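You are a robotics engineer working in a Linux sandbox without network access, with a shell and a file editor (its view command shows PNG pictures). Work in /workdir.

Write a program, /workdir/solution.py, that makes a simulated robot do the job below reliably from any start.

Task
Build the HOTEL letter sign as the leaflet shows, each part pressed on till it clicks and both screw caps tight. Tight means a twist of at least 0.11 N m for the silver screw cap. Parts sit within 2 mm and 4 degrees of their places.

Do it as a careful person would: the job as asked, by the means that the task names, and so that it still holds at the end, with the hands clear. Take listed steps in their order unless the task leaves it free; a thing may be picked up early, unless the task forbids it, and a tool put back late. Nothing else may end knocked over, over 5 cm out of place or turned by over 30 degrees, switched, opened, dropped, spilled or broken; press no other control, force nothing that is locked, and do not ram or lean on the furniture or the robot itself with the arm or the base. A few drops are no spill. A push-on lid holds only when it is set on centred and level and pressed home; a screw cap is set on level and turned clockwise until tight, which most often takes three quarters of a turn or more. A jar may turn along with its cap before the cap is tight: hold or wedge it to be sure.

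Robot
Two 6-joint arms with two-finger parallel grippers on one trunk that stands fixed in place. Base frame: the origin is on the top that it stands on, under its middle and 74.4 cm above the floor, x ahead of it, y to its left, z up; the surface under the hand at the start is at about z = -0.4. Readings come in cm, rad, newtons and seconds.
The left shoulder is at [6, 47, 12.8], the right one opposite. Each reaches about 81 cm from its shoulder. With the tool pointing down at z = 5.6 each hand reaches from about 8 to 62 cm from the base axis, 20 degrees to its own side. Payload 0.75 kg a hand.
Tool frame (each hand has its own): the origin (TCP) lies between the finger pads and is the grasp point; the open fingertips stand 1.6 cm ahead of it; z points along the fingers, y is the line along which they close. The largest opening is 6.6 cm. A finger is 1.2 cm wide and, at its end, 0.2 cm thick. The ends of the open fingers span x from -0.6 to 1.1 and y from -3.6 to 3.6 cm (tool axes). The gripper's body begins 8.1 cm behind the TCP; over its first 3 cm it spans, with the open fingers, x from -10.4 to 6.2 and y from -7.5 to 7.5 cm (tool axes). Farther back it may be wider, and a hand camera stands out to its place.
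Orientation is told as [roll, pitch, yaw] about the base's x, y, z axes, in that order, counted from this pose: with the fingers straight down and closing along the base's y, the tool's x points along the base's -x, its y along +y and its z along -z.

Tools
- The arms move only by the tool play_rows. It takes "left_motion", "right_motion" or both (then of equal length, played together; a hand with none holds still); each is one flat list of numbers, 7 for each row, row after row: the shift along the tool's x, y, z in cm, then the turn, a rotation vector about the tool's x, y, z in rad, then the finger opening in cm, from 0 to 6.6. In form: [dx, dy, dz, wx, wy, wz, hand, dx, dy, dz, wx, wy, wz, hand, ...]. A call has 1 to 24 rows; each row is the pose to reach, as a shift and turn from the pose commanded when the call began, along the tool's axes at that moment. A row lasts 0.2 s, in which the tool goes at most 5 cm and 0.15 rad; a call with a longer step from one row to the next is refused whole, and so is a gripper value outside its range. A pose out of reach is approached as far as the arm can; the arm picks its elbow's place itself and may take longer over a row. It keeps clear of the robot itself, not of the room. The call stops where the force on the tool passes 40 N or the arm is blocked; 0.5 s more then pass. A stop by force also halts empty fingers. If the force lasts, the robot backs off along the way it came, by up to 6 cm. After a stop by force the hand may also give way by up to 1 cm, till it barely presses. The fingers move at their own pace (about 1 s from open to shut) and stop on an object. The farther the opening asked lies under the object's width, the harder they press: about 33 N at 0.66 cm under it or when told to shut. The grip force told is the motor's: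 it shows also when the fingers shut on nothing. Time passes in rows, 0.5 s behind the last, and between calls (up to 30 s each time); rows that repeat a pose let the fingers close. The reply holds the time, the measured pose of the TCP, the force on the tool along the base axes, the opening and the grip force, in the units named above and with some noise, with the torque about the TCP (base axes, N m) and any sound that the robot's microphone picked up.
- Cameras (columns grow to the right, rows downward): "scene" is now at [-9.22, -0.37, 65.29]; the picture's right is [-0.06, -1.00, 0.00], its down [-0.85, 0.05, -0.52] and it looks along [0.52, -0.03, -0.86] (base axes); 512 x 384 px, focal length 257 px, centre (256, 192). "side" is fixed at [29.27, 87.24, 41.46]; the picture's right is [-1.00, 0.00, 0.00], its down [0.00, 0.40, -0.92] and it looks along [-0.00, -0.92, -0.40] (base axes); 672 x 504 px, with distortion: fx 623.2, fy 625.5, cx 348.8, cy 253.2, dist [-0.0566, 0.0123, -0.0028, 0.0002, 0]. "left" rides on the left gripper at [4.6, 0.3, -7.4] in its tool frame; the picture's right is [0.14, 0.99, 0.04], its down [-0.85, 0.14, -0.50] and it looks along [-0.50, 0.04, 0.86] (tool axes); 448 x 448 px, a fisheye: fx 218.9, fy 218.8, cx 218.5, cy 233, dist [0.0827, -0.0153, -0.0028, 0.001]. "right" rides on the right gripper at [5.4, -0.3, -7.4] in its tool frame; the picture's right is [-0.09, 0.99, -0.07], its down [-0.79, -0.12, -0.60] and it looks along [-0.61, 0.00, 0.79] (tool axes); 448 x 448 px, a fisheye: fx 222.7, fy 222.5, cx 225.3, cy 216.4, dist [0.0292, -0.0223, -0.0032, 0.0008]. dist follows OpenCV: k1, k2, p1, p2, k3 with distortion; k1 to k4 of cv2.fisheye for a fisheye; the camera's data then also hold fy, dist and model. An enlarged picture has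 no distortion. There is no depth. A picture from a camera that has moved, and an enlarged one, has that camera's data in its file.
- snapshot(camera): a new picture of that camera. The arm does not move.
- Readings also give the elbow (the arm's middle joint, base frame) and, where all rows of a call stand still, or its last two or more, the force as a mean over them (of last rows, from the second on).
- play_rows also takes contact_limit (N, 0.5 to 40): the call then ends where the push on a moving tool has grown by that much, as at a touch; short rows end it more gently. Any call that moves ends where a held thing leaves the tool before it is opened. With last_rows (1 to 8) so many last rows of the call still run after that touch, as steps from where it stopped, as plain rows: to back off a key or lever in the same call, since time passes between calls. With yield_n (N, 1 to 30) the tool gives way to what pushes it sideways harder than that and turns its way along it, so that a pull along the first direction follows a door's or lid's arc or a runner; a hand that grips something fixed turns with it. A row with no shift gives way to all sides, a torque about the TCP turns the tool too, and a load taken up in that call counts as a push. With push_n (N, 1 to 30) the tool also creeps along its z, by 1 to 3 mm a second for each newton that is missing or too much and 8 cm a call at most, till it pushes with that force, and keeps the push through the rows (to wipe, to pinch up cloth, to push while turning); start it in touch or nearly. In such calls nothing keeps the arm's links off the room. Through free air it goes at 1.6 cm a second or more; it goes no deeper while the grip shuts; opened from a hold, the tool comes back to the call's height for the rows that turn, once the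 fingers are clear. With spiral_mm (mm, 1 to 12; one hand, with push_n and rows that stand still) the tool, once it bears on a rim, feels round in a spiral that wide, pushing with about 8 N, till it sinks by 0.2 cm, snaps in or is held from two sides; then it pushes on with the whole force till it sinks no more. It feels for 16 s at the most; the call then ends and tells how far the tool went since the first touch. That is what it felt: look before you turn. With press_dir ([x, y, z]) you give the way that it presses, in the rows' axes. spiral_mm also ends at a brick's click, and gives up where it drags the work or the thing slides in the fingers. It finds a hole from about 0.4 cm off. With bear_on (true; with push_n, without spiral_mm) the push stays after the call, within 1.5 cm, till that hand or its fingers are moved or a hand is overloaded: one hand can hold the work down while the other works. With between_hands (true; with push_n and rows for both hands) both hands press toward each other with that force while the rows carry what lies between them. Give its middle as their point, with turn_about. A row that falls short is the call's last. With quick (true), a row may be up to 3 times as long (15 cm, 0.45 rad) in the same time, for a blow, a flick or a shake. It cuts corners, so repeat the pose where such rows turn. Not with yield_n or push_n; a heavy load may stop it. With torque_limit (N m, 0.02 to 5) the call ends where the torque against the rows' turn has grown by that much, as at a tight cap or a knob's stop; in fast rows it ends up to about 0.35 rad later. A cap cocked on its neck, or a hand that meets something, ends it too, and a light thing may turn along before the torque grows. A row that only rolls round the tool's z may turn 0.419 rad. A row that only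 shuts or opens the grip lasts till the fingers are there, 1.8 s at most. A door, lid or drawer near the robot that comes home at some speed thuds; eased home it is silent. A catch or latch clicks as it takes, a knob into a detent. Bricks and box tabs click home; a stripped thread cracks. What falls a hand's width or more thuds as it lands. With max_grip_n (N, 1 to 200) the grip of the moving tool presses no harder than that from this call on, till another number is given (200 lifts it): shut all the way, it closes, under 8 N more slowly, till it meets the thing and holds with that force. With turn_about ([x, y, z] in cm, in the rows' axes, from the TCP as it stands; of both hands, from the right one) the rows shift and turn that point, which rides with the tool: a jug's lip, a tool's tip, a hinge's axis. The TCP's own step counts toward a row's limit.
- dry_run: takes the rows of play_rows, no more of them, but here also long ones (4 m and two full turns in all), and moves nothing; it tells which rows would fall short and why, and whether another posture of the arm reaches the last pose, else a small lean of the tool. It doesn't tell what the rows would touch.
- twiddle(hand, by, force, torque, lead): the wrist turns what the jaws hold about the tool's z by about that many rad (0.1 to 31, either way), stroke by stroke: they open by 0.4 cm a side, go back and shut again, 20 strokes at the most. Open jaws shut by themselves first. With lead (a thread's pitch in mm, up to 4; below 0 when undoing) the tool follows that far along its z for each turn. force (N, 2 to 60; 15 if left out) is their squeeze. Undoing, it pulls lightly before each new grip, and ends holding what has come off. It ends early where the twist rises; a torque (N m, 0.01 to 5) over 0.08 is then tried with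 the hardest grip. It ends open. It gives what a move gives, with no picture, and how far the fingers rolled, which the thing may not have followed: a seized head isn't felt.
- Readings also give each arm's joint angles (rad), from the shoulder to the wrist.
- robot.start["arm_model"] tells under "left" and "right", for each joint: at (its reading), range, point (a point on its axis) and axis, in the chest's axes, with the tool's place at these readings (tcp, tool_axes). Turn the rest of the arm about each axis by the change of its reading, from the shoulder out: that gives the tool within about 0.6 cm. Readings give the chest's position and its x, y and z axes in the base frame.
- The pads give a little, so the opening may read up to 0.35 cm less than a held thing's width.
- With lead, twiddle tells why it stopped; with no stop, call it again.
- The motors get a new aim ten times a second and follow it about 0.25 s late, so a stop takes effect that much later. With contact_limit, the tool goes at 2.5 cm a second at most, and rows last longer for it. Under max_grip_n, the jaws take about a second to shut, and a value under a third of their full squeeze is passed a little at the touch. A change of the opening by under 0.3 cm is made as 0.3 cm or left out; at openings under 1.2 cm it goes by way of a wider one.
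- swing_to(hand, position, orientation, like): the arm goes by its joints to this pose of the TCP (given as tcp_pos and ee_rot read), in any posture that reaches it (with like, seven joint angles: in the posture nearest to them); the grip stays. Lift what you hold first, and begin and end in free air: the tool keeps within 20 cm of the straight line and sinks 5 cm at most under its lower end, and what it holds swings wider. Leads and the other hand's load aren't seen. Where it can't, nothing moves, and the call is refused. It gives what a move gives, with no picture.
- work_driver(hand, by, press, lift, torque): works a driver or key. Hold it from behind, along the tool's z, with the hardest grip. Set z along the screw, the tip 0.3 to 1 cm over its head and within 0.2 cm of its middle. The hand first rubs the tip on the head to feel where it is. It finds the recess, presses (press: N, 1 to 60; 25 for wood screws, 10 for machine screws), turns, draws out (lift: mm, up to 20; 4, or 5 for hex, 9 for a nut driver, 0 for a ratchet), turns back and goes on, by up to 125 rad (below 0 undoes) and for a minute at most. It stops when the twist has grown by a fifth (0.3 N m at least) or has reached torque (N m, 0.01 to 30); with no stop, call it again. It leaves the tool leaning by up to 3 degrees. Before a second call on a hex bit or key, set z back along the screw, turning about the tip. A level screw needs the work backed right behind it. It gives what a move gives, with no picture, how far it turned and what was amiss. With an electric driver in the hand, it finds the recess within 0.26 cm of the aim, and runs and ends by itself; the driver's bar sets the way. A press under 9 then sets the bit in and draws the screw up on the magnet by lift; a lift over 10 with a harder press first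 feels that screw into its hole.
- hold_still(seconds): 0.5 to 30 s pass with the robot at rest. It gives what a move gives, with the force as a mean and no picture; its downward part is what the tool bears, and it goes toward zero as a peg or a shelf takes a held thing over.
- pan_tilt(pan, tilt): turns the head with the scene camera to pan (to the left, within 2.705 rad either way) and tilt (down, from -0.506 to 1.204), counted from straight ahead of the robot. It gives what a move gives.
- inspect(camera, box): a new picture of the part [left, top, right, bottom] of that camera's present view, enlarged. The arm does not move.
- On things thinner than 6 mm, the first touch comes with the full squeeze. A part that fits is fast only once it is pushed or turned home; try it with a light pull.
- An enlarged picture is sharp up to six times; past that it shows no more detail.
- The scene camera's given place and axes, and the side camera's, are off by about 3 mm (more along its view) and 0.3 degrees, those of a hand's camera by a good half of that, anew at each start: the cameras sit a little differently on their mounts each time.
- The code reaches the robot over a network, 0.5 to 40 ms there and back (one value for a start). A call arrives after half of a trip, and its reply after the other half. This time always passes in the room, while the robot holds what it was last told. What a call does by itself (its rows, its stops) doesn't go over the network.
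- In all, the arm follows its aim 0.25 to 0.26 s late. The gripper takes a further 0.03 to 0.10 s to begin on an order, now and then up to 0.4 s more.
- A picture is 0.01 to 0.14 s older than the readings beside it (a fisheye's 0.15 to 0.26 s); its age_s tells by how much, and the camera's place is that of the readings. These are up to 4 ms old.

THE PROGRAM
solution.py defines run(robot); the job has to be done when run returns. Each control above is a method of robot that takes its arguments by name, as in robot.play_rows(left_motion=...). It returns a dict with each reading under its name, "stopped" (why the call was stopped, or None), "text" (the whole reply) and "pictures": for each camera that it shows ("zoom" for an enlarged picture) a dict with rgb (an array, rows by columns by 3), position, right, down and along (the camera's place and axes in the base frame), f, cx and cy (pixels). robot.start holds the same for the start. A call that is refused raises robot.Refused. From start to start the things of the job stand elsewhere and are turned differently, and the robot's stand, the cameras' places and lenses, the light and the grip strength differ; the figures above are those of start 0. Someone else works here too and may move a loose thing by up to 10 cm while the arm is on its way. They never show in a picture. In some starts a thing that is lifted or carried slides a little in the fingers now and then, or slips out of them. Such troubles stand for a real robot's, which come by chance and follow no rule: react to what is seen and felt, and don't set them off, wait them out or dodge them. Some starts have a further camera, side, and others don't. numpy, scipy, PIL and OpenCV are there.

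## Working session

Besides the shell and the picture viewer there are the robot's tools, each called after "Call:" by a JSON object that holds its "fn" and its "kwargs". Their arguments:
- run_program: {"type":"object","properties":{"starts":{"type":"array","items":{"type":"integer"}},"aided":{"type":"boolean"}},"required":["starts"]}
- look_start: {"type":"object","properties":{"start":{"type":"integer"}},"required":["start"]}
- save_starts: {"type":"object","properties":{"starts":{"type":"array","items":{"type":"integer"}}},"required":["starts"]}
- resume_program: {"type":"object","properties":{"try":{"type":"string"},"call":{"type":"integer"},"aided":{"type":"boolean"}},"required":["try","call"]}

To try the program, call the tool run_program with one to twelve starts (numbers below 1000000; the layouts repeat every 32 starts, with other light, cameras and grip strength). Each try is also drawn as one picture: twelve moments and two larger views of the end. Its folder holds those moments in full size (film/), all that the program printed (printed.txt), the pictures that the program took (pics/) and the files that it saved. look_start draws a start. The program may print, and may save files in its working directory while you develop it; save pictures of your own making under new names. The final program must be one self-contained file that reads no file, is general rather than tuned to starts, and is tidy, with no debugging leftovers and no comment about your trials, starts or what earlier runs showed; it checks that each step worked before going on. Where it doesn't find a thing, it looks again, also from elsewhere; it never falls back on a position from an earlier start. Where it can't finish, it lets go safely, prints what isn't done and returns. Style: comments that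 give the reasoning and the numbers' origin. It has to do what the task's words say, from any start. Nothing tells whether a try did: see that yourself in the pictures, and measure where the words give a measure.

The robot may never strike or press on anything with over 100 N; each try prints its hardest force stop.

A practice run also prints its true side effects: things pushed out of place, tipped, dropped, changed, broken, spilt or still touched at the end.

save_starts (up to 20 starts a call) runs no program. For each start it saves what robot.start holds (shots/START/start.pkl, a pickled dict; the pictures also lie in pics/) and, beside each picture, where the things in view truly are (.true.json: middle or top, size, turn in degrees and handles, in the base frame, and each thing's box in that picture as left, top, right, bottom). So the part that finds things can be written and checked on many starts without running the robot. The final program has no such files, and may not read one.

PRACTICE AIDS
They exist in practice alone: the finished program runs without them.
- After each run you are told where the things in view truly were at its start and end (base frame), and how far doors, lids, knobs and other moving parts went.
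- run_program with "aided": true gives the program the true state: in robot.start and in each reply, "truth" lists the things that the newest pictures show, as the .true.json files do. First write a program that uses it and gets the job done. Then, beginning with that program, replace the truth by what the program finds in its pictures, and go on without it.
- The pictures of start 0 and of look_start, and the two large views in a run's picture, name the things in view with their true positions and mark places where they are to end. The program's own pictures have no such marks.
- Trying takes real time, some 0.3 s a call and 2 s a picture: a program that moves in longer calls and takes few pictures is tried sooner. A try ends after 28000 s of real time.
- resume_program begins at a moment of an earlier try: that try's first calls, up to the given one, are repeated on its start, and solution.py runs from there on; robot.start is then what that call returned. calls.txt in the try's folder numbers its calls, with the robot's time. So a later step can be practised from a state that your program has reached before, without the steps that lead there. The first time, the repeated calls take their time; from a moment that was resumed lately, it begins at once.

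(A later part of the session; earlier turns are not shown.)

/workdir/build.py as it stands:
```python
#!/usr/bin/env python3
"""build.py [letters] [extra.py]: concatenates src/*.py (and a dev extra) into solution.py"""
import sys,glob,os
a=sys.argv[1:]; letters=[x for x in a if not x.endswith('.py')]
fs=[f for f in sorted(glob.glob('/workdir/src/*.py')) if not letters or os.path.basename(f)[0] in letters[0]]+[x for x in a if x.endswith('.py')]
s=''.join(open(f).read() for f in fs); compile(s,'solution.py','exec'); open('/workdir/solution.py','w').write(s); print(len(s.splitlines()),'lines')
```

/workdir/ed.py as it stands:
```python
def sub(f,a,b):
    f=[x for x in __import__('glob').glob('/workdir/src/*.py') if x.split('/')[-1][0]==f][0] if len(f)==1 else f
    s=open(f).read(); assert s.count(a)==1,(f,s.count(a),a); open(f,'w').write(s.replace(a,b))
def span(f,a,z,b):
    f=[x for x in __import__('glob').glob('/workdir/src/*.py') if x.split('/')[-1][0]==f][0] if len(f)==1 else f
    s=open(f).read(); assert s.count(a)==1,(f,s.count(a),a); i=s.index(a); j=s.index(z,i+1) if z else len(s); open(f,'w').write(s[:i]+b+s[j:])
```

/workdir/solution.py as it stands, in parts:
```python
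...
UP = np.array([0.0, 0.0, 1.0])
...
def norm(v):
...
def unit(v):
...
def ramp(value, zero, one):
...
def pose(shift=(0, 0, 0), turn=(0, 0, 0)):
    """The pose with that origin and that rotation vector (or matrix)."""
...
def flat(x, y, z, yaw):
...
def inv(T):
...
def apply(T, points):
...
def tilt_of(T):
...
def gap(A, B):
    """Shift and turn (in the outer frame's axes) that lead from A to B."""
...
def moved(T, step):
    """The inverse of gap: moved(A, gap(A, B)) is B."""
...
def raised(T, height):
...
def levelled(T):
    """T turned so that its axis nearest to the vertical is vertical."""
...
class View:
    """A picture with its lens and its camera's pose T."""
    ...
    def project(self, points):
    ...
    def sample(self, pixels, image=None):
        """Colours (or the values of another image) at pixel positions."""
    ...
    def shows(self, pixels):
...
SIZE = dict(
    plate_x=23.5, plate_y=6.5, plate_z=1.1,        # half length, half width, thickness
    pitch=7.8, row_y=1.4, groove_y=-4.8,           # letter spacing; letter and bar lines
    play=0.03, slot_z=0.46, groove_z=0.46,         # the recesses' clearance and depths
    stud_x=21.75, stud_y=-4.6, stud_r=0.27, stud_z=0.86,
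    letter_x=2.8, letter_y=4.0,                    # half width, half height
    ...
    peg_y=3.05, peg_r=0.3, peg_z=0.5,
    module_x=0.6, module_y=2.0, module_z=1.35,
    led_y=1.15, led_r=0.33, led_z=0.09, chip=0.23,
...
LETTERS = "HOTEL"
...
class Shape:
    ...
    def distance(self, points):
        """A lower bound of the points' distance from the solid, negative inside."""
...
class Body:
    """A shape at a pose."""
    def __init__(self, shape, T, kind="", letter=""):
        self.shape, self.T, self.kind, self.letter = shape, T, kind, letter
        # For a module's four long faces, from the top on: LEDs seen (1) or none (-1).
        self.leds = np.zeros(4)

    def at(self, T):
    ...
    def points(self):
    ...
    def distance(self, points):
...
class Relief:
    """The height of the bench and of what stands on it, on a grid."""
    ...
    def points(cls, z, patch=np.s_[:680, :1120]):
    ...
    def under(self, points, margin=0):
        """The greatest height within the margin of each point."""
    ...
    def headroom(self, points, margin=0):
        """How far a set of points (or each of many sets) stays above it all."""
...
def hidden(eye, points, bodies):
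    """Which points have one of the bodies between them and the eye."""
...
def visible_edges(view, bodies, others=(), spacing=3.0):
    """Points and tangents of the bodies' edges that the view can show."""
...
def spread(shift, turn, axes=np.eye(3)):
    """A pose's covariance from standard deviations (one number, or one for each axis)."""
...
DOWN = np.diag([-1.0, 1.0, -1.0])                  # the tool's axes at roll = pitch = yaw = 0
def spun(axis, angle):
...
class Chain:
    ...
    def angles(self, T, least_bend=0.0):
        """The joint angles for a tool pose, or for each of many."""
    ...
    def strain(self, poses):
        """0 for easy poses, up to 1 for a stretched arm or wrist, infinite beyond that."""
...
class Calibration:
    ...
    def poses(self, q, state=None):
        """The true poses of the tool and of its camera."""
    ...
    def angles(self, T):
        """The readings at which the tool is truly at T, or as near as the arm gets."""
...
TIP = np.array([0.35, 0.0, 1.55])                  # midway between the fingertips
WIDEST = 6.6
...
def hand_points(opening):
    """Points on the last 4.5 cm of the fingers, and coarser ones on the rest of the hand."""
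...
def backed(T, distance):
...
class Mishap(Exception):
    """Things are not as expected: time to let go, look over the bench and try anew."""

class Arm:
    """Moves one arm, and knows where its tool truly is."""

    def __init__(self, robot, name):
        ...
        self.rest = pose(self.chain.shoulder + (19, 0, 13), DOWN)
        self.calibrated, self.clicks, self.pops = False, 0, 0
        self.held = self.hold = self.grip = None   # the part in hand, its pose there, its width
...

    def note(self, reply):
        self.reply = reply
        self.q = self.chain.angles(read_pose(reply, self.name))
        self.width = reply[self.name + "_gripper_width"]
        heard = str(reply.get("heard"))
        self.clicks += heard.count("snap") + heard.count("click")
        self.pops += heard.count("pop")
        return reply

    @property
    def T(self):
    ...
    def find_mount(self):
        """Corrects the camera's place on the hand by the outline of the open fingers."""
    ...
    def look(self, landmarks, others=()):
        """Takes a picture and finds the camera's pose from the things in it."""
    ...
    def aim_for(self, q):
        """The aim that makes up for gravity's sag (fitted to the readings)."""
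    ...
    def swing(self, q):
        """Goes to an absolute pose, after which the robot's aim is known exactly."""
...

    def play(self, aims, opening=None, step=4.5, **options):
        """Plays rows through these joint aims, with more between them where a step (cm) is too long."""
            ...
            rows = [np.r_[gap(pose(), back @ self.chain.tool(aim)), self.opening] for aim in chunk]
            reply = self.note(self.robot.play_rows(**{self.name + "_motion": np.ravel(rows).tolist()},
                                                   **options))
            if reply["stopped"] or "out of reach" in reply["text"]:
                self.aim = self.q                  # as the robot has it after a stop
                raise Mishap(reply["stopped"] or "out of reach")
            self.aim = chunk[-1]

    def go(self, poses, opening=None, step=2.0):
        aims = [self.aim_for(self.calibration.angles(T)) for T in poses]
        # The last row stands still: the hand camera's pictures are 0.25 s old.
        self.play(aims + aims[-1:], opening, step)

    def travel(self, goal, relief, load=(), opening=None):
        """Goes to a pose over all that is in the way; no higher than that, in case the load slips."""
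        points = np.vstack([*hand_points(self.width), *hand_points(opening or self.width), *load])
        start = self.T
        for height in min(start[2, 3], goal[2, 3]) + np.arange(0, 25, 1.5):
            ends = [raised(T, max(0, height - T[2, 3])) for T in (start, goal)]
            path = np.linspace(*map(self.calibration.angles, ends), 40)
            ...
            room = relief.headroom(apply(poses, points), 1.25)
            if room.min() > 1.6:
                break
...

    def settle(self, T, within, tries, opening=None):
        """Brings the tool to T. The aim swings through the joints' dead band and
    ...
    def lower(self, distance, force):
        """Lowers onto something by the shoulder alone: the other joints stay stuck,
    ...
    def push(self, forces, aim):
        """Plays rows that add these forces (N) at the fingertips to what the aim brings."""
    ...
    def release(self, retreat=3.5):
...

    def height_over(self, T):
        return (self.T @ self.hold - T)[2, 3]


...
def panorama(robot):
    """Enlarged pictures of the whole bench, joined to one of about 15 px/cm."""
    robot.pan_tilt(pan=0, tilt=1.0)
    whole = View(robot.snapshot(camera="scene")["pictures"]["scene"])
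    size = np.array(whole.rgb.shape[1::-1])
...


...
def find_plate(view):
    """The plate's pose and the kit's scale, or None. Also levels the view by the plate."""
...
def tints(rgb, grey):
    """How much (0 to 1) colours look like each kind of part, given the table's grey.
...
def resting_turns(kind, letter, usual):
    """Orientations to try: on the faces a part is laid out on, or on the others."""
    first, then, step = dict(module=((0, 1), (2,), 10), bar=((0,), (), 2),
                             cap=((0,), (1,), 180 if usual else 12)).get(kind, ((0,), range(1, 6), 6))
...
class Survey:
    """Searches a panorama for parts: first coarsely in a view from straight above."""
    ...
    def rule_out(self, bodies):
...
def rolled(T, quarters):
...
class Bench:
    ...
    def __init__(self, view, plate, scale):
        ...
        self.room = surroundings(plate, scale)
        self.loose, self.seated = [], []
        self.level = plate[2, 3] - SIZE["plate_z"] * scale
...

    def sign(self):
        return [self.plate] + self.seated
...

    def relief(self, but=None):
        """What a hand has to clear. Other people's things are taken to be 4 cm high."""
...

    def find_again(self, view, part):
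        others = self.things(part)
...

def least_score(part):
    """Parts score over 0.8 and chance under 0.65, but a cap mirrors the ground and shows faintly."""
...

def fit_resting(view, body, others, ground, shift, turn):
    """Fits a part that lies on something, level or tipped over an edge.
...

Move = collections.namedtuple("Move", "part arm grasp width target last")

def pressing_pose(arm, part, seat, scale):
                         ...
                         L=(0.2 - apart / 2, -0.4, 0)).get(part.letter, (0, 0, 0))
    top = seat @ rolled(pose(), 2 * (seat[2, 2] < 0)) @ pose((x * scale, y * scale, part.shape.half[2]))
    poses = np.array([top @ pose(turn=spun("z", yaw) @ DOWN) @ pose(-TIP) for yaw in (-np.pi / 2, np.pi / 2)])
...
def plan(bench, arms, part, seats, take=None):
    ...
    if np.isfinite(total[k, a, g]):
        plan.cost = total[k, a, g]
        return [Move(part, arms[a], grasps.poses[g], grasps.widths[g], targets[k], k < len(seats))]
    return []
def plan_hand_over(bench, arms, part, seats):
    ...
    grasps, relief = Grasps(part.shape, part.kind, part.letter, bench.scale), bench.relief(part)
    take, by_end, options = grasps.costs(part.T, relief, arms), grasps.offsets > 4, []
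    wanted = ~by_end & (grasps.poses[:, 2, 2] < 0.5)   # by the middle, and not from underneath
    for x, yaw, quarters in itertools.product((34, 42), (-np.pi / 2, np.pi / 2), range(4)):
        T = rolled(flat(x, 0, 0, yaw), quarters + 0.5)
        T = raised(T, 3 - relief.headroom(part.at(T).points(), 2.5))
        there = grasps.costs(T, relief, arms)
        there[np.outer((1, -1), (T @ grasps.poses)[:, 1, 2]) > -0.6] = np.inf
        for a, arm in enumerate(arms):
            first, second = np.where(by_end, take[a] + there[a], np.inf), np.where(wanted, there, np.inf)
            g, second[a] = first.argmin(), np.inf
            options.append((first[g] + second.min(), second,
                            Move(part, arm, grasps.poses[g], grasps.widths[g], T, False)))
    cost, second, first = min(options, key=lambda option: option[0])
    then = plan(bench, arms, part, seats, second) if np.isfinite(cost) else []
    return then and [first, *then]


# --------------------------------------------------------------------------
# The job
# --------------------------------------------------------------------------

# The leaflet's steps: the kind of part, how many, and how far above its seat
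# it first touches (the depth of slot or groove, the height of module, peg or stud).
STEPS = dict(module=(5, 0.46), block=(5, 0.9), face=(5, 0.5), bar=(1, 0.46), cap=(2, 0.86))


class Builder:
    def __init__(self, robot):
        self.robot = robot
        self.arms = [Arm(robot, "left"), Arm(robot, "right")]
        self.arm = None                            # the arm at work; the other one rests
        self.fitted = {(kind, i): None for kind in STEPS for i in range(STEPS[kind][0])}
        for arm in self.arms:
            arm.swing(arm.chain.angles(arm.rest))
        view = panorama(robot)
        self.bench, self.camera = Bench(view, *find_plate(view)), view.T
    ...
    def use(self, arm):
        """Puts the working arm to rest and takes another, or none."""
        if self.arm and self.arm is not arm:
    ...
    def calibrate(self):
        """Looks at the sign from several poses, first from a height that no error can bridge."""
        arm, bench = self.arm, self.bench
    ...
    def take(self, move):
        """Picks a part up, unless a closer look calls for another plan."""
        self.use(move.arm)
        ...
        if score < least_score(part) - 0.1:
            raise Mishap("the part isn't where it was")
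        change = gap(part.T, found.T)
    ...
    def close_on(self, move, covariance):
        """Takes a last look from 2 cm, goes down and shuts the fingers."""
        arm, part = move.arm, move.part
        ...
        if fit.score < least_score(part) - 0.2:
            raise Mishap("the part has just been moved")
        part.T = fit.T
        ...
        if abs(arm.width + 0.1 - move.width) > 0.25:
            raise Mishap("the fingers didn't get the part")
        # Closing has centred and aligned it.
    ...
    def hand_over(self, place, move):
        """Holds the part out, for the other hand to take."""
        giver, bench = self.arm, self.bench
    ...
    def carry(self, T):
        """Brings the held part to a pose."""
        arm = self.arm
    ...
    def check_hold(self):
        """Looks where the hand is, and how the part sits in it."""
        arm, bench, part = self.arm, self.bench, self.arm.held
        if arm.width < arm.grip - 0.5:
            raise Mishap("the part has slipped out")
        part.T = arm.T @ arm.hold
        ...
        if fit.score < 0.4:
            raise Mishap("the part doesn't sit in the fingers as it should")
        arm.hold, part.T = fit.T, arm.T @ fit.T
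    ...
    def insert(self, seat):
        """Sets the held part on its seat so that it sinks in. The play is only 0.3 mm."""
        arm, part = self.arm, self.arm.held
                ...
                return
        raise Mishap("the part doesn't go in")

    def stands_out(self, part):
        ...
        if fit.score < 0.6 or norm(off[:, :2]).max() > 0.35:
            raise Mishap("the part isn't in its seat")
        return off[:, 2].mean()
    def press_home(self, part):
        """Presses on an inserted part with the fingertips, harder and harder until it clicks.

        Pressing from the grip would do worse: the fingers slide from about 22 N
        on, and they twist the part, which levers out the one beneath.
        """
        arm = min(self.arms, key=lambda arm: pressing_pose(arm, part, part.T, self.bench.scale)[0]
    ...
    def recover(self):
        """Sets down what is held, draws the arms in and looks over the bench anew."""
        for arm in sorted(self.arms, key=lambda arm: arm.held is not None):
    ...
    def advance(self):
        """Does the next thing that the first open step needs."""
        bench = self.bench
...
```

```bash
cd /workdir && cp -r src src_019 && cat > /tmp/e1.py <<'EOF'
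from ed import *
# ---- arm
sub('e','''class Arm:
    """Moves one arm''','''class Listener:
    """Passes calls on to the robot, and counts the catches heard to take and to come loose."""

    def __init__(self, robot):
        self.robot, self.start = robot, robot.start
        self.clicks = self.pops = 0

    def __getattr__(self, control):
        def call(**arguments):
            try:
                reply = getattr(self.robot, control)(**arguments)
            except self.robot.Refused as refusal:
                raise Mishap(str(refusal)) from refusal
            heard = str(reply.get("heard"))
            self.clicks += heard.count("snap") + heard.count("click")
            self.pops += heard.count("pop")
            return reply
        return call


class Arm:
    """Moves one arm''')
sub('e',"self.calibrated, self.clicks, self.pops = False, 0, 0","self.calibrated = False")
span('e','''        heard = str(reply.get("heard"))
        self.clicks += heard.count("snap") + heard.count("click")
        self.pops += heard.count("pop")
        return reply

    @property''','        return reply\n\n    @property','')
sub('e','''        self.reply = reply
        self.q =''','''        self.force, self.torque = (np.array(reply[self.name + key]) for key in ("_contact_force", "_ft_torque"))
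        self.q =''')
sub('e','''                self.aim = self.q                  # as the robot has it after a stop
                raise Mishap(reply["stopped"] or "out of reach")
            self.aim = chunk[-1]
''','''                self.aim = self.q                  # as the robot has it after a stop
                if "left the tool" in reply["text"]:
                    self.held = None
                raise Mishap(reply["stopped"] or "out of reach")
            self.aim = chunk[-1]
            if self.robot.pops:
                raise Mishap("a fitted part has come loose")
''')
sub('e','step=4.5, **options):','step=4.5):')
sub('e','''np.ravel(rows).tolist()},
                                                   **options))''','''np.ravel(rows).tolist()}))''')
sub('e','''        """Goes to a pose over all that is in the way; no higher than that, in case the load slips."""
''','''        """Goes to a pose over all that is in the way: low with a load, in case it slips;
        without one high enough to clear a part that someone has moved there."""
''')
sub('e','''        start = self.T
''','''        start = self.T
        clearance = 1.6 if load or norm((goal - start)[:2, 3]) < 6 else 4
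''')
sub('e','room.min() > 1.6','room.min() > clearance')
# ---- body
sub('b','''        # For a module's four long faces, from the top on: LEDs seen (1) or none (-1).
        self.leds = np.zeros(4)
''','''        # For the four long faces of a module or bar, from its z on: known
        # to be the top (1), known not to be (-1), or not known (0).
        self.tops = np.zeros(4)
        self.seat = None                           # the number of the seat that it was put into
        self.fast, self.doubts = False, 0          # clicked or tight there; vain attempts at that
''')
import re,glob
for f in glob.glob('/workdir/src/*.py')+['/workdir/x/hooks.py']:
    s=open(f).read(); s=re.sub(r'(?<!seen_)\bleds\b','tops',s); open(f,'w').write(s)
# ---- survey
sub('f','''    robot.pan_tilt(pan=0, tilt=1.0)
''','')
sub('f','bar=((0,), (), 2)','bar=((0,), (1,), 2)')
# ---- bench
span('g','    def sign(self):','    def relief','''    def sign(self, but=None):
        return [body for body in [self.plate] + self.seated if body is not but]

    def things(self, but=None):
        return self.sign(but) + [part for part in self.loose if part is not but]

''')
span('g','    def find_again','def least_score','''    def unseat(self, part):
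        self.seated.remove(part)
        self.loose.append(part)

    def find_again(self, view, part):
        """Like identify. A part left at its seat is more likely stuck in it than lying on it."""
        others = self.things(part)
        found, score = self.identify(view, part, others, Relief(self.floor, others))
        if part.seat is not None or score < least_score(part) + 0.1:
            propped = self.identify(view, part, others, None)
            if propped[1] > score + (0.1 if part.seat is None else -0.05):
                return propped
        return found, score

    def search(self, view, keys):
        """Looks for the missing parts: lying as usual, then on other faces, then propped up."""
        survey = Survey(view, self.level, self.grey)
        survey.rule_out(self.things() + [self.mat] + self.room)
        survey.free &= Relief(self.cluttered, []).under(survey.floor) == 0
        for resting, usual, key in itertools.product((True, False), (True, False), dict.fromkeys(keys)):
            count = self.missing().count(key)
            if not count:
                continue
            part, others, found = Body(self.shapes[key], None, *key), self.things(), []
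            ground = Relief(self.floor, others) if resting else None
            for T in survey.guesses(part, usual)[:100 if part.kind == "module" and resting else 8]:
                # Twice not there for the hand camera: something else looks like the part.
                if sum(kind == part.kind and norm(T[:3, 3] - spot) < 1.5 for kind, spot in self.refuted) < 2:
                    found.append(self.identify(view, part.at(T), others, ground))
                if len(apart(found, 0.8)) == count:
                    break
            new = apart(found, least_score(part) + 0.1 * (not resting))[:count]
            self.loose += new
            if new:
                survey.rule_out(new)
        return survey

    def refute(self, part):
        self.loose.remove(part)
        self.refuted.append((part.kind, part.T[:3, 3]))

    def identify(self, view, part, others, ground):
        """Fits a part near where it is thought to lie, on the ground if one is given, and
        settles which way up it is. Gives the part as found and a score from 0 to 1."""
        def fitted(T):
            if ground:
                return fit_resting(view, part.at(T), others, ground)
            # Propped up, its ends may be 5 mm off in any direction.
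            levers = norm(part.shape.half * (1 - np.eye(3)))
            return fit_body(view, part.at(T), others, spread(0.25, np.minimum(0.25, 0.5 / levers), T))

        fit, tops = fitted(part.T), part.tops
        if part.kind == "bar":
            other = fitted(rolled(fit.T, 1))
            if other.score > fit.score + 0.05 * tops[0]:
                fit, tops = other, np.zeros(4)
        if part.kind == "module":
            tops = seen_leds(view, part.at(fit.T), others, self.scale)
            # Unless seen otherwise, the LEDs are not underneath: that way it would rock.
            quarters = np.argmax(tops - [0.7 * (rolled(fit.T, k)[2, 2] < -0.7) for k in range(4)])
            if quarters:
                fit, tops = fitted(rolled(fit.T, quarters)), np.roll(tops, -quarters)
        part = part.at(fit.T)
        part.tops = tops
        core = apply(part.T, part.shape.core)
        pixels = view.project(core[~hidden(view.T[:3, 3], core, others)])
        tint = tints(view.sample(pixels[view.shows(pixels)]), self.grey)[part.kind]
        return part, fit.score * ramp(tint.sum() / (len(tint) + 1), 0.2, 0.6) * ramp(fit.count, 5, 20)


''')
sub('g','self.loose, self.seated = [], []','self.loose, self.seated, self.refuted = [], [], []')
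sub('g','def fit_resting(view, body, others, ground, shift, turn):','def fit_resting(view, body, others, ground, shift=0.25, turn=0.07):')
# ---- plan
sub('h','"part arm grasp width target last"','"part arm grasp width target last cost"')
sub('h','''        plan.cost = total[k, a, g]
        return [Move(part, arms[a], grasps.poses[g], grasps.widths[g], targets[k], k < len(seats))]''',
'''        return [Move(part, arms[a], grasps.poses[g], grasps.widths[g], targets[k], k < len(seats), total.min())]''')
sub('h',"top = seat @ rolled(pose(), 2 * (seat[2, 2] < 0)) @ pose(","top = seat @ pose(")
span('h','    take, by_end, options =','','''    take, by_end, options = grasps.costs(part.T, relief, arms), grasps.offsets > 4, []
    for x, yaw, quarters in itertools.product((34, 42), (-np.pi / 2, np.pi / 2), range(4)):
        T = rolled(flat(x, 0, 0, yaw), quarters + 0.5)
        T = raised(T, 3 - relief.headroom(part.at(T).points(), 2.5))
        there = grasps.costs(T, relief, arms)
        there[np.outer((1, -1), (T @ grasps.poses)[:, 1, 2]) > -0.6] = np.inf
        for a, arm in enumerate(arms):
            # One hand holds an end, if possible the first. The second doesn't come from underneath.
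            first = take[a] + there[a] + 3 * ~by_end
            g = first.argmin()
            second = np.where((by_end != by_end[g]) & (grasps.poses[:, 2, 2] < 0.5), there, np.inf)
            second[a] = np.inf
            options.append((Move(part, arm, grasps.poses[g], grasps.widths[g], T, False,
                                 first[g] + second.min()), second))
    first, second = min(options, key=lambda option: option[0].cost)
    then = plan(bench, arms, part, seats, second) if np.isfinite(first.cost) else []
    return then and [first, *then]


def next_moves(bench, arms, part, seats):
    """The moves up to the next letting go; none if there is no way."""
    if part.kind == "bar" and seats:
        # Its top and its bottom look alike: until a press has told, either may be the top.
        ways = [rolled(part.T, quarters) for quarters in ((0,) if part.tops[0] else (0, 2))]
        for part.T in sorted(ways, key=tilt_of):
            moves = (plan if tilt_of(part.T) < np.pi / 4 else plan_hand_over)(bench, arms, part, seats)
            if moves:
                break
    else:
        moves = plan(bench, arms, part, seats)
    # A part that is hemmed in is moved aside, or else one of its neighbours.
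    for other in sorted(bench.loose, key=lambda other: part.distance(other.points()).min())[:3]:
        moves = moves or plan(bench, arms, other, [])
    return moves
''')
EOF
python3 - <<'EOF'
import sys; sys.path.insert(0,'/workdir'); exec(open('/tmp/e1.py').read())
EOF
cat > src/i_job.py <<'EOF'


# --------------------------------------------------------------------------
# Handling the parts
# --------------------------------------------------------------------------

# How far above its seat a part first touches: the depth of the slot or the
# groove, the height of the module, the pegs or the stud.
ENTRY = dict(module=SIZE["slot_z"], block=SIZE["module_z"] - SIZE["slot_z"], face=SIZE["peg_z"],
             bar=SIZE["groove_z"], cap=SIZE["stud_z"])
ROUND = np.array([(np.cos(1.3 * i), np.sin(1.3 * i), 0) for i in range(18)])  # a turn a second


class Fitter:
    """Takes, carries, inserts and fastens parts. One arm works while the other rests."""

    def __init__(self, robot, arms, bench):
        self.robot, self.arms, self.bench, self.arm = robot, arms, bench, None

    def use(self, arm):
        """Puts the working arm to rest and takes another, or none."""
        if self.arm and self.arm is not arm:
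            self.arm.travel(self.arm.rest, self.bench.relief(), opening=WIDEST)
        self.arm = arm

    def calibrate(self, arm):
        """Looks at the sign from several poses, first from a height that no error can bridge."""
        self.use(arm)
        bench, shoulder, mounted = self.bench, arm.chain.shoulder, False
        side = np.sign(shoulder[1])
        way = (bench.plate.T[:3, 3] + (0, 15 * side, 0) - shoulder) * [1, 1, 0]
        x, y, _ = shoulder + unit(way) * np.clip(norm(way), 32, 48)
        for dx, height, yaw, lean in ((0, 20, 0, 0), (4, 15, -0.9, 0.1), (9, 11, 0.7, -0.2)):
            turn = spun("y", lean) @ spun("z", yaw * side) @ DOWN
            arm.go([pose((x + dx, y, bench.level + height), turn)], WIDEST, 4.0)
            mounted = mounted or arm.find_mount()
            arm.look(bench.things())
        arm.calibrated = True

    def look_at(self, part):
        return self.arm.look(self.bench.things(part) + [self.bench.mat], [part])

    def take(self, move):
        """Picks a part up, unless a closer look calls for another plan."""
        self.use(move.arm)
        arm, bench, part = move.arm, self.bench, move.part
        # The first look is from above, whatever the grasp: a grazing view misjudges distance.
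        axis = np.cross((part.T @ move.grasp)[:3, 2], -UP)
        upright = np.r_[0, 0, 0, unit(axis) * max(0, np.arcsin(norm(axis)) - 0.35)]
        arm.travel(backed(moved(part.T, upright) @ move.grasp, 4.5), bench.relief(), opening=WIDEST)
        found, score = bench.find_again(self.look_at(part), part)
        if score < least_score(part) - 0.1:
            bench.refute(part)
            raise Mishap("the part isn't where it was")
        change = gap(part.T, found.T)
        part.T, part.tops = found.T, found.tops
        if norm(change[:3]) > 0.5 or norm(change[3:]) > 0.2:
            return False
        self.close_on(move, spread((0.12, 0.12, 0.03), (0.005, 0.005, 0.03)))
        return True

    def close_on(self, move, covariance):
        """Takes a last look from 2 cm, goes down and shuts the fingers."""
        arm, part = move.arm, move.part
        arm.settle(backed(part.T @ move.grasp, 2), 0.25, 2, move.width + SLACK)
        fit = fit_body(self.look_at(part), part, self.bench.things(part), covariance)
        if fit.score < least_score(part) - 0.2:
            raise Mishap("the part has just been moved")
        part.T = fit.T
        arm.settle(part.T @ move.grasp, 0.13, 3)
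        arm.play([arm.aim], 0)
        # The pads give by about 1 mm.
        if abs(arm.width + 0.1 - move.width) > 0.25:
            raise Mishap("the fingers didn't get the part")
        # Closing has centred and aligned it.
        slide = gap(inv(move.grasp), inv(arm.T) @ part.T) * [1, 0, 1, 0, 1, 0]
        arm.held, arm.hold, arm.grip = part, moved(inv(move.grasp), slide), arm.width
        part.seat = None

    def hand_over(self, place, move):
        """Holds the part out, for the other hand to take."""
        giver, bench = self.arm, self.bench
        self.carry(place)
        self.check_hold()
        self.arm = move.arm
        self.arm.travel(backed(move.part.T @ move.grasp, 6), bench.relief(), opening=move.width + SLACK)
        self.look_at(move.part)
        self.close_on(move, spread(0.2, 0.02))
        giver.release(6)
        giver.travel(giver.rest, bench.relief(), opening=WIDEST)

    def carry(self, T):
        """Brings the held part to a pose."""
        arm = self.arm
        load = [apply(arm.hold, arm.held.shape.points[::4])]
        arm.travel(T @ inv(arm.hold), self.bench.relief(arm.held), load)

    def check_hold(self):
        """Looks where the hand is, and how the part sits in it."""
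        arm, bench, part = self.arm, self.bench, self.arm.held
        if arm.width < arm.grip - 0.5:
            raise Mishap("the part has slipped out")
        part.T = arm.T @ arm.hold
        near_sign = bench.plate.distance(part.T[:3, 3]) < 7
        view = arm.look(bench.sign() if near_sign else bench.things(part) + [bench.mat], bench.loose)
        view.T = inv(arm.T) @ arm.calibration.poses(arm.q)[1]
        # Between the fingers it can slide along the tool's x and z, and turn about y. The
        # depth of the narrow bar and caps shows only to 3 mm, worse than the grasp gave it.
        depth = 0.02 if part.kind in ("bar", "cap") else 0.15
        fit = fit_body(view, part.at(arm.hold), [], spread((0.15, 0.05, depth), (0.03, 0.05, 0.02)))
        if fit.score < 0.85:
            slid = fit_body(view, part.at(arm.hold), [], spread((0.45, 0.05, 0.45), (0.03, 0.15, 0.02)))
            fit = slid if slid.score > fit.score + 0.1 else fit
        if fit.score < 0.4:
            raise Mishap("the part doesn't sit in the fingers as it should")
        arm.hold, part.T = fit.T, arm.T @ fit.T

    def set_down(self, T):
        """Lets the held part go at a pose just below it."""
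        arm, part = self.arm, self.arm.held
        if norm(gap(T, levelled(T))) > 0.1:
            # It is to tip upright by itself; the next look tells whether it has.
            arm.settle(T @ inv(arm.hold), 0.12, 3)
            part.tops = np.array([0.2, 0, 0, 0])
        else:
            arm.settle(raised(T, 0.3) @ inv(arm.hold), 0.3, 1)
            arm.lower(0.3, 0)
        part.T = levelled(arm.T @ arm.hold)
        part.T = raised(part.T, -self.bench.relief(part).headroom(part.points()))
        arm.release()

    def put_away(self):
        """Sets the held part down on the nearest free place that the hand can get to."""
        arm, part = self.arm, self.arm.held
        part.T, relief = arm.T @ arm.hold, self.bench.relief(part)
        places = np.array([T for T, _ in free_places(part, relief, self.bench.level)])
        tools = places @ inv(arm.hold)
        room = relief.headroom(apply(tools, np.vstack(hand_points(arm.grip + SLACK))), 1.25)
        cost = (arm.chain.strain(tools) + 100 * ramp(room, 0.1, -0.1) + 5 * tools[:, 2, 2]
                + 0.05 * norm(places[:, :3, 3] - part.T[:3, 3]))
        self.carry(raised(places[cost.argmin()], 2))
        self.set_down(places[cost.argmin()])

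    def insert(self, seat):
        """Sets the held part on its seat so that it sinks in. The play is only 0.3 mm."""
        arm, part = self.arm, self.arm.held
        entry = ENTRY[part.kind] * self.bench.scale
        rim = raised(seat, entry)
        if part.kind == "bar":
            # Too long to drop in all at once, it is tilted to dip in with one corner.
            along, front = seat[:3, 1] * np.sign(apply(inv(arm.hold), TIP)[1]), -self.bench.plate.T[:3, 1]
            rim = moved(rim, np.r_[0.2 * UP - 0.6 * along - 0.3 * front,
                                   np.cross(UP, 0.02 * along + 0.13 * front)])
        self.carry(raised(rim, 2))
        self.check_hold()
        for _ in range(4):
            arm.settle(raised(rim, 0.45) @ inv(arm.hold), 0.2, 2)
            self.check_hold()
            arm.settle(raised(rim, 0.15) @ inv(arm.hold), 0.1, 3)
            arm.lower(arm.offset_from(seat)[2] - entry + 0.3, 2)
            if part.kind == "bar":
                if self.slide_into_corner(seat, front, along):
                    return
            elif part.kind == "cap" or arm.offset_from(seat)[2] > entry - 0.22 and part.kind != "block":
                # On the rim, it is stirred round with a growing force until it drops in.
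                # Not so a block: 3 N sideways lever the module under it out of its slot.
                arm.push([*np.linspace([1], [3.3], 18) * ROUND, 0 * UP, 0 * UP], arm.aim)
            if arm.offset_from(seat)[2] < entry - 0.2 or self.robot.clicks:
                return
        raise Mishap("the part doesn't go in")

    def slide_into_corner(self, seat, front, along):
        """Slides the bar's low corner to the groove's front wall and along it to the end,
        where the rest can drop in. Tells whether both walls stopped it where they should."""
        arm = self.arm
        arm.slide(np.linspace(0.2 * front, 1.6 * front, 8) + 0.2 * ROUND[:8])
        for _ in range(5):
            if -arm.force @ along < 8:             # 12 N would shift the mat
                arm.slide(np.linspace(0.1 * along, 0.4 * along, 5) + 0.25 * (ROUND[1:6] - ROUND[0]))
        stopped = norm(arm.offset_from(seat)[:2]) < 0.3
        arm.play([arm.aim_for(arm.q)])
        arm.lower(0.3, 2)
        return stopped

    def stands_out(self, part):
        """How far an inserted part is above its seat."""
        view = self.arm.look(self.bench.sign(part), self.bench.loose + [part])
        fit = fit_body(view, part, self.bench.sign(part), spread((0.1, 0.1, 0.2), 0.03))
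        off = part.at(fit.T).points() - part.points()
        if (fit.score < least_score(part) - 0.1 or norm(off[:, :2]).max() > 0.35
                or off[:, 2].mean() > ENTRY[part.kind] - 0.1):
            part.doubts += 1
            raise Mishap("the part isn't in its seat")
        return off[:, 2].mean()

    def go_above(self, part):
        """Brings the fingertips of the hand that is better placed over a seated part."""
        scale = self.bench.scale
        self.use(min(self.arms, key=lambda arm: pressing_pose(arm, part, part.T, scale)[0]
                     + (arm is not self.arm)))
        _, tool, opening = pressing_pose(self.arm, part, part.T, scale)
        self.arm.travel(raised(tool, 2.6), self.bench.relief(), opening=opening)
        return tool

    def press_home(self, part, clicks):
        """Presses on an inserted part with the fingertips, harder and harder until it clicks.

        Pressing from the grip would do worse: the fingers slide from about 22 N
        on, and they twist the part, which levers out the one beneath.
        """
        tool = self.go_above(part)
        arm, high = self.arm, self.stands_out(part)
        arm.settle(raised(tool, high + 0.35), 0.2, 2)
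        arm.lower(0.35 + max(0, high - 0.15), 3)   # the catch bears 1.5 mm before home
        aim, force = arm.aim_for(arm.q), 3
        part.doubts += 1
        # Catches take up to 25 N, friction in the joints some more; at 40 N the robot stops.
        for goal in (18, 24, 29, 33, 36, 39, 42):
            if self.robot.clicks < clicks and norm(arm.force) < 34:
                arm.push(-np.outer(np.r_[np.linspace(force, goal, 4)[1:], goal], UP), aim)
                force = goal
            if (arm.T - tool)[2, 3] < -0.5 and self.robot.clicks < clicks:
                raise Mishap("the fingertips missed the part")
        arm.push(-np.outer(np.linspace(force, 0, 4)[1:], UP), aim)
        arm.go([raised(tool, 2.6)])

    def screw_on(self, cap):
        """Turns a cap clockwise, stroke by stroke, until it is tight. The stops hold the plate."""
        if not (self.arm and self.arm.held):
            self.go_above(cap)
        arm, twists = self.arm, []

        def hand(roll, tool=cap.T @ pose(turn=DOWN) @ pose((0.1, 0, 0) - TIP)):
            """That pose of the tool, turned about the stud until the wrist has this roll."""
            return cap.T @ flat(0, 0, 0, arm.calibration.angles(tool)[5] - roll) @ inv(cap.T) @ tool

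        def tight():
            # While the cap runs free, the reading is the wrist's own friction, 0.1 N m at most.
            return len(twists) > 2 and np.mean(twists[-3:]) > min(0.1, np.median(twists)) + 1.2 * TIGHT

        # The thread has nearly four turns, a stroke 0.8 of one.
        for _ in range(8):
            if not arm.held:
                arm.go([raised(hand(roll), 1.5) for roll in (arm.q[5], 0, -2.6)], 2 * cap.shape.half[0] + SLACK)
                self.stands_out(cap)
                arm.settle(hand(-2.6), 0.1, 3)
                arm.play([arm.aim], 0)
            roll, tool = arm.q[5], raised(arm.T, -0.1)
            while roll < 2.4 and not tight():
                roll += 0.42
                arm.go([hand(roll, tool)])
                twists.append(arm.torque[2])
            arm.release(1.5)
            if tight():
                return self.stands_out(cap) < 0.2
        cap.doubts += 1
        return False
EOF
cat > src/j_run.py <<'EOF'


# --------------------------------------------------------------------------
# The job
# --------------------------------------------------------------------------

# The leaflet's steps after the first (the plate lies in its stops): which parts, and how many.
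STEPS = dict(module=5, block=5, face=5, bar=1, cap=2)


class Job:
    """Decides what to do next from what is known, so it can go on after any mishap."""

    def __init__(self, robot):
        self.robot = Listener(robot)
        self.arms = [Arm(self.robot, "left"), Arm(self.robot, "right")]
        self.bench = self.camera = self.fitter = None

    def open_seats(self):
        done = [(part.kind, part.seat) for part in self.bench.seated if part.fast] if self.bench else []
        return [(kind, i) for kind in STEPS for i in range(STEPS[kind]) if (kind, i) not in done]

    def begin(self):
        """Clears the view, and finds the plate and the parts."""
        for arm in self.arms:
            arm.swing(arm.chain.angles(arm.rest))
        for pan, tilt in ((0, 1.0), (0.2, 0.9), (-0.2, 1.1)):
            self.robot.pan_tilt(pan=pan, tilt=tilt)
            view = panorama(self.robot)
            plate = find_plate(view)
            if plate:
                self.bench, self.camera = Bench(view, *plate), view.T
                self.bench.search(view, KIT)
                self.fitter = Fitter(self.robot, self.arms, self.bench)
                return
        raise Mishap("the plate is nowhere to be seen")

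    def survey(self):
        self.fitter.use(None)
        view = panorama(self.robot)
        view.T = self.camera
        self.bench.review(view)
        self.bench.search(view, KIT)

    def look_around(self):
        """Looks for missing parts again, and then with the hand cameras from all over the bench."""
        bench = self.bench
        self.survey()
        for arm, (x, y) in itertools.product(self.arms, ((15, 12), (38, 10), (42, 32), (24, 40))):
            if bench.missing():
                self.fitter.use(arm)
                spot = (x, y * np.sign(arm.chain.shoulder[1]), bench.level + 14)
                arm.travel(pose(spot, DOWN), bench.relief(), opening=WIDEST)
                bench.search(arm.look(bench.things() + [bench.mat]), KIT)
        if bench.missing():
            bench.refuted.clear()
            raise Mishap("a part is nowhere to be seen")

    def recover(self):
        """Sets down what is held, draws the arms in and looks over the bench anew."""
        fitter = self.fitter
        if not fitter:
            return
        # What has come loose is what the hand was nearest to.
        snapped = [part for part in self.bench.seated if part.fast and part.kind != "cap"]
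        snapped.sort(key=lambda part: min(part.distance(apply(arm.T, TIP)) for arm in self.arms))
        for part in snapped[:self.robot.pops]:
            part.fast, part.doubts = False, 0
        self.robot.pops = 0
        for arm in sorted(self.arms, key=lambda arm: arm.held is not None):
            if norm((arm.T - arm.rest)[:3, 3]) > 5:
                fitter.arm = arm
                if arm.held and arm.width > 0.5:
                    arm.go([raised(arm.T, 2)])
                    arm.swing(arm.q)
                    try:
                        fitter.put_away()
                    finally:
                        arm.held = None
                else:
                    arm.release()
                    arm.swing(arm.q)
                fitter.use(None)
        self.survey()

    def choose(self):
        """The next part and its seat, from the pairing that needs the fewest regrasps."""
        bench, kind = self.bench, self.open_seats()[0][0]
        numbers = [i for other, i in self.open_seats() if other == kind]
        parts = [part for part in bench.loose if part.kind == kind]
        costs = np.full((len(parts), len(numbers)), 100.0)
        for (j, part), (k, i) in itertools.product(enumerate(parts), enumerate(numbers)):
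            if part.letter in ("", LETTERS[i]):
                costs[j, k] = min(4, direct_cost(bench, self.arms, part, seats_of(bench, kind, i)))
        j, k = min(zip(*linear_sum_assignment(costs)), key=lambda pair: costs[pair])
        return parts[j], numbers[k]

    def move(self, part, number=None):
        """Brings a part one move nearer to the seat with that number or, with none, out of the way."""
        bench, fitter = self.bench, self.fitter
        moves = next_moves(bench, self.arms, part, [] if number is None else seats_of(bench, part.kind, number))
        if not moves:
            bench.refute(part)
            raise Mishap("there is no way to grasp the " + part.kind)
        if not fitter.take(moves[0]):
            return
        move = moves[-1]
        if len(moves) > 1:
            fitter.hand_over(moves[0].target, move)
        if move.last:
            self.robot.clicks = 0
            fitter.insert(move.target)
            part.T, part.seat, part.doubts = move.target, number, 0
            bench.loose.remove(part)
            bench.seated.append(part)
            if part.kind != "cap":
                move.arm.release()
        else:
            fitter.carry(raised(move.target, 2))
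            fitter.check_hold()
            fitter.set_down(move.target)

    def fasten(self, parts):
        """Makes the last of these seated parts fast; any others lie under it."""
        robot, fitter, part = self.robot, self.fitter, parts[-1]
        home = robot.clicks >= len(parts) and part.kind != "cap"
        if not home and (part.doubts >= 2 or robot.clicks < len(parts) - 1):
            self.bench.unseat(part)
            raise Mishap("the part has to come out again")
        if part.kind == "cap":
            home = fitter.screw_on(part)
        elif not home:
            fitter.press_home(part, len(parts))
            home = robot.clicks >= len(parts)
            if not home and part.doubts >= 2:
                # A catch that hasn't taken holds its part 1.5 mm up. An upturned bar has none.
                home = fitter.stands_out(part) < 0.07 and part.kind != "bar"
                if part.kind == "bar":
                    part.T, part.tops = rolled(part.T, 2), np.array([1, -1, -1, -1])
                    self.bench.unseat(part)
        if home:
            robot.clicks = 0
            for part in parts:
                part.fast = True

    def advance(self):
        """Does the next thing that the first open step needs."""
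        bench = self.bench
        if not bench:
            return self.begin()
        for arm in self.arms:
            if not arm.calibrated:
                self.fitter.calibrate(arm)
        unfastened = [part for part in bench.seated if not part.fast]
        if unfastened:
            part, number = unfastened[-1], unfastened[-1].seat
        elif any(part.kind == self.open_seats()[0][0] for part in bench.loose):
            part, number = self.choose()
        else:
            return self.look_around()
        in_place = part.at(seats_of(bench, part.kind, number)[0])
        for other in bench.loose:
            if other is not part and in_place.distance(other.points()).min() < (0.5 if unfastened else 1):
                return self.move(other)
        return self.fasten(unfastened) if unfastened else self.move(part, number)


def run(robot):
    job, trouble, mishaps = Job(robot), False, 0
    for _ in range(200):                           # an undisturbed job has some 50 actions
        try:
            if trouble:
                job.recover()
            trouble, still_open = False, len(job.open_seats())
            if not still_open or mishaps >= 8:
                if job.fitter:
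                    job.fitter.use(None)
                break
            job.advance()
            mishaps *= len(job.open_seats()) >= still_open
        except Mishap as mishap:
            print("Trying anew:", mishap)
            trouble, mishaps = True, mishaps + 1
    todo = [f"{kind} {i + 1}" for kind, i in job.open_seats()]
    print("Not done: " + ", ".join(todo) if todo else "The sign is built.")
EOF
python3 - <<'EOF'
import sys; sys.path.insert(0,'/workdir')
from ed import *
sub('i','ROUND = np.array','TIGHT = 0.11                                       # N m, as the task gives it\nROUND = np.array')
EOF
cat > x/hooks.py <<'EOF'


import time, pickle, traceback
np.set_printoptions(precision=2,suppress=True,linewidth=200)
LOG=open('log.txt','w'); ST=dict(t=0,n=0,w=time.time(),fits=[],tw=[])
def log(*a): _print('%4d'%ST['t'],*a,file=LOG,flush=True)
_print=print
def print(*a):
    log('MISHAP' if a[0].startswith('Try') else 'END',*a[a[0].startswith('Try'):])
    if a[0].startswith('Try'):
        if 'v' in ST and 'b' in ST: ST['v'].T=ST['vT']; dump(ST['v'],ST['b'].bench.things(),'mishap')
    else: _print(*a)
def dump(view,bodies,name):
    k=2 if view.rgb.shape[0]<500 else 1
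    im=cv2.resize(view.rgb*(.7+.3*view.usable[...,None]),None,fx=k,fy=k,interpolation=cv2.INTER_CUBIC).clip(0,255).astype('u1')
    for u in (view.project(visible_edges(view,bodies,spacing=5)[0])+.5)*k-.5:
        if 0<=u[0]<im.shape[1]-1 and 0<=u[1]<im.shape[0]-1: im[int(u[1]):int(u[1])+2,int(u[0]):int(u[0])+2]=(255,0,0)
    cv2.imwrite('%03d%s.jpg'%(ST['n'],name),im[...,::-1],[1,85])
def hook(cls,name,before=None,after=None):
    f=getattr(cls,name)
    def g(self,*a,**k):
        c=before(self,*a,**k) if before else None
        try: r=f(self,*a,**k)
        except Mishap:
            if name in('stands_out','check_hold','take','hand_over'): after(self,None,c,*a,**k)
            raise
        if after: after(self,r,c,*a,**k)
        return r
    setattr(cls,name,g)
_fb=fit_body
def fit_body(*a):
    f=_fb(*a); ST['fits'].append(f); return f
FIT=lambda:'/'.join('%.2f'%f.score for f in ST['fits'][-2:])
def _note(s,r,c,reply):
    ST['t']=reply['t']
    if reply.get('heard') or reply['stopped']: log('   HEARD' ,reply.get('heard'),reply['stopped'],s.force)
    ST['tw'].append(s.torque[2])
hook(Arm,'note',after=_note)
hook(Fitter,'__init__',lambda s,*a:ST.update(b=s))
def _look(s,v,c,*a): ST['n']+=1; ST['v']=v; ST['vT']=v.T; ST['fits']=[]; ST['l']='#%d look %.2f/%d %s'%(ST['n'],v.fit.score,v.fit.count,v.surprise[:3])
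hook(Arm,'look',after=_look)
def _again(s,r,c,view,part):
    if view.fisheye is not None:
        log('  ',ST['l'],'part %.2f'%r[1],gap(part.T,r[0].T),r[0].tops if part.kind=='module' else ''); dump(view,s.things(part)+[r[0],s.mat],'sight')
hook(Bench,'find_again',after=_again)
def _hold(s,r,c):
    log('  ',ST['l'],'hold',FIT(),gap(c,s.arm.hold),'w %.2f'%s.arm.width); v=ST['v']; v.T=s.arm.calibration.poses(s.arm.q)[1]; dump(v,s.bench.things(),'hold')
hook(Fitter,'check_hold',lambda s:s.arm.hold,_hold)
LEAN=lambda T:int(round(180-np.degrees(tilt_of(T))))
hook(Fitter,'take',lambda s,m:log('MOVE',m.part.kind,m.part.letter,m.arm.name,m.part.T[:3,3],'->',m.target[:3,3],'seat' if m.last else 'stage','lean',LEAN(m.part.T@m.grasp),LEAN(m.target@m.grasp),'w %.2f cost %.1f wall %d'%(m.width,m.cost,time.time()-ST['w'])),
     lambda s,r,c,m:log('  ',ST['l'],'took',r,FIT(),'w %.2f'%m.arm.width,'miss',gap(m.part.T@m.grasp,m.arm.T)[:3]))
hook(Fitter,'insert',lambda s,seat:ST.update(seat=seat))
def OFF():
    b=ST.get('b'); return gap(np.eye(4),inv(ST['seat'])@b.arm.T@b.arm.hold) if 'seat' in ST and b.arm and b.arm.held and norm((b.arm.held.T-ST['seat'])[:3,3])<4 else ''
hook(Arm,'lower',lambda s,d,f:OFF(),lambda s,r,c,d,f:log('   lower',c,OFF(),s.force))
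hook(Arm,'push',None,lambda s,r,c,f,a:log('   push %d'%norm(np.array(f))[-1],OFF(),apply(s.T,TIP),s.force))
hook(Arm,'release',lambda s,r=0:r==1.5 and log('   TWIST',np.array(ST['tw'][-12:]),'w %.2f'%s.width))
hook(Fitter,'stands_out',None,lambda s,r,c,p:(log('  ',ST['l'],'STANDS',FIT(),gap(np.eye(4),inv(p.T)@ST['fits'][-1].T)),dump(ST['v'],s.bench.things(),'seated')))
hook(Fitter,'calibrate',None,lambda s,r,c,a:log('calibrated',s.arm.name,ST['l']))
def _search(s,r,c,view,keys):
    if len(keys)==len(KIT): ST['n']+=1; log('#%d SURVEY missing'%ST['n'],s.missing(),'scale %.3f'%s.scale,s.plate.T[:3,3]); dump(view,s.things(),'survey')
hook(Bench,'search',None,_search)
hook(Fitter,'hand_over',None,lambda s,r,c,p,m:(log('  ',ST['l'],'HANDED',FIT(),'w %.2f'%m.arm.width,m.arm.held and gap(inv(m.grasp),m.arm.hold)),dump(ST['v'],s.bench.things(),'hand')))
def peek(b,point,half=12,cam='scene'):
    v=View(b.robot.start['pictures'][cam]); v.T=b.camera if cam=='scene' else v.T
    u=v.project(np.array(point)); r=half*v.f[0]/norm(point-v.T[:3,3])
    im=b.robot.inspect(camera=cam,box=[float(x) for x in (u[0]-r,u[1]-.75*r,u[0]+r,u[1]+.75*r)])['pictures']['zoom']['rgb']
    ST['n']+=1; cv2.imwrite('%03dpeek.jpg'%ST['n'],np.uint8(im)[...,::-1]); log('   #%d peek'%ST['n'])
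_run=run
def run(robot):
    try: _run(robot)
    except Exception: log(traceback.format_exc()); _print('CRASH')
EOF
python3 - <<'EOF'
import sys; sys.path.insert(0,'/workdir')
from ed import *
sub('e','''    def height_over(self, T):
        return (self.T @ self.hold - T)[2, 3]''','''    def offset_from(self, T):
        """How far the held part is from a pose."""
        return (self.T @ self.hold - T)[:3, 3]''')
EOF
./build.py x/hooks.py && python3 -m pyflakes solution.py 2>&1 | head; cat t13.py | head -40
```

```text
2141 lines
python3.13: No module named pyflakes
from dev import *
import time,sys
exec(load(*'abcfg'))
P=pickle.load(open('plates.pkl','rb'))
crops=[]; _ap=apart; CL=[]; WW={}
def apart(found,least):
    r=_ap(found,least)
    if least<.7:
        global line
        line+=' '+(found[0][0].letter or found[0][0].kind[:2])+' '.join('%d%s'%(sc*100,'' if p in r else '-') for p,sc in found if not p.letter or sc<.85)
    return r
for s,tiles in surveys():
    if sys.argv[1:] and str(s) not in sys.argv: continue
    v=joined(tiles); v.T,T,k=P[s]; t0=time.time(); line=''
    b=Bench(v,T,k); b.search(v,KIT); WW[s]=(T,k,v.T,b.cluttered,[(p.kind,p.letter,p.T) for p in b.loose]); pickle.dump(WW,open("worlds.pkl","wb")); TR=truth(s); bad=[]
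    for p in b.loose:
        tr=[t for t in TR if p.kind in t['name'] and (not p.letter or f' {p.letter.lower()} ' in t['name'])]
        if tr:
            t=min(tr,key=lambda t:norm((p.T[:3,3]-t['centre'])[:2])); d=norm((p.T[:3,3]-t['centre'])[:2]); tl=np.degrees(tilt_of(p.T))
            if d>1.5 or abs(tl-t['tilt'])>3: bad.append((p.kind,p.letter,round(d,1),round(tl),t['tilt']))
        if p.kind=='cap' or p.kind=='module' and tilt_of(p.T)>.1:
            u=v.project(p.T[:3,3]).astype(int); w=View(dict(tiles[0],rgb=cv2.getRectSubPix(v.rgb,(61,61),u.astype(float)))); w.T=v.T; w.centre=v.centre-u+30; im=draw(w,visible_edges(w,[p],b.things(p),6)[0],2)
            if p.kind=='module': draw(w,apply(p.T,np.linspace((0,0,.8),(0,0,2),12)),2,im,(0,0,255))
            crops.append(im)
    print(s,round(time.time()-t0),line,bad,b.missing(),flush=True)
    save('s%d'%s,draw(v,visible_edges(v,b.things())[0],1)); CL.append((v.sample(v.project(Relief.points(0)[::-4,::-4]))*(1+b.cluttered[::-4,::-4,None]*[0,-.8,0])).astype("u1"))
mont(crops,'v/a.png',10)
mont(CL,'v/b.png',4)
```

```bash
cd /workdir && python3 - <<'EOF'
import sys; sys.path.insert(0,'/workdir')
from ed import *
sub('j','if arm.held and arm.width > 0.5:','if arm.held in self.bench.loose and arm.width > 0.5:')
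sub('j','''        unfastened = [part for part in bench.seated if not part.fast]
''','''        unfastened = [part for part in bench.seated if not part.fast]
        unfastened = [part for part in unfastened if part.kind != "cap"] or unfastened
''')
sub('i','''            if tight():
                return self.stands_out(cap) < 0.2
        cap.doubts += 1
        return False
''','''            if tight():
                break
        cap.doubts += 1
        return tight() and self.stands_out(cap) < 0.2
''')
EOF
./build.py x/hooks.py
```

```text
2142 lines
```

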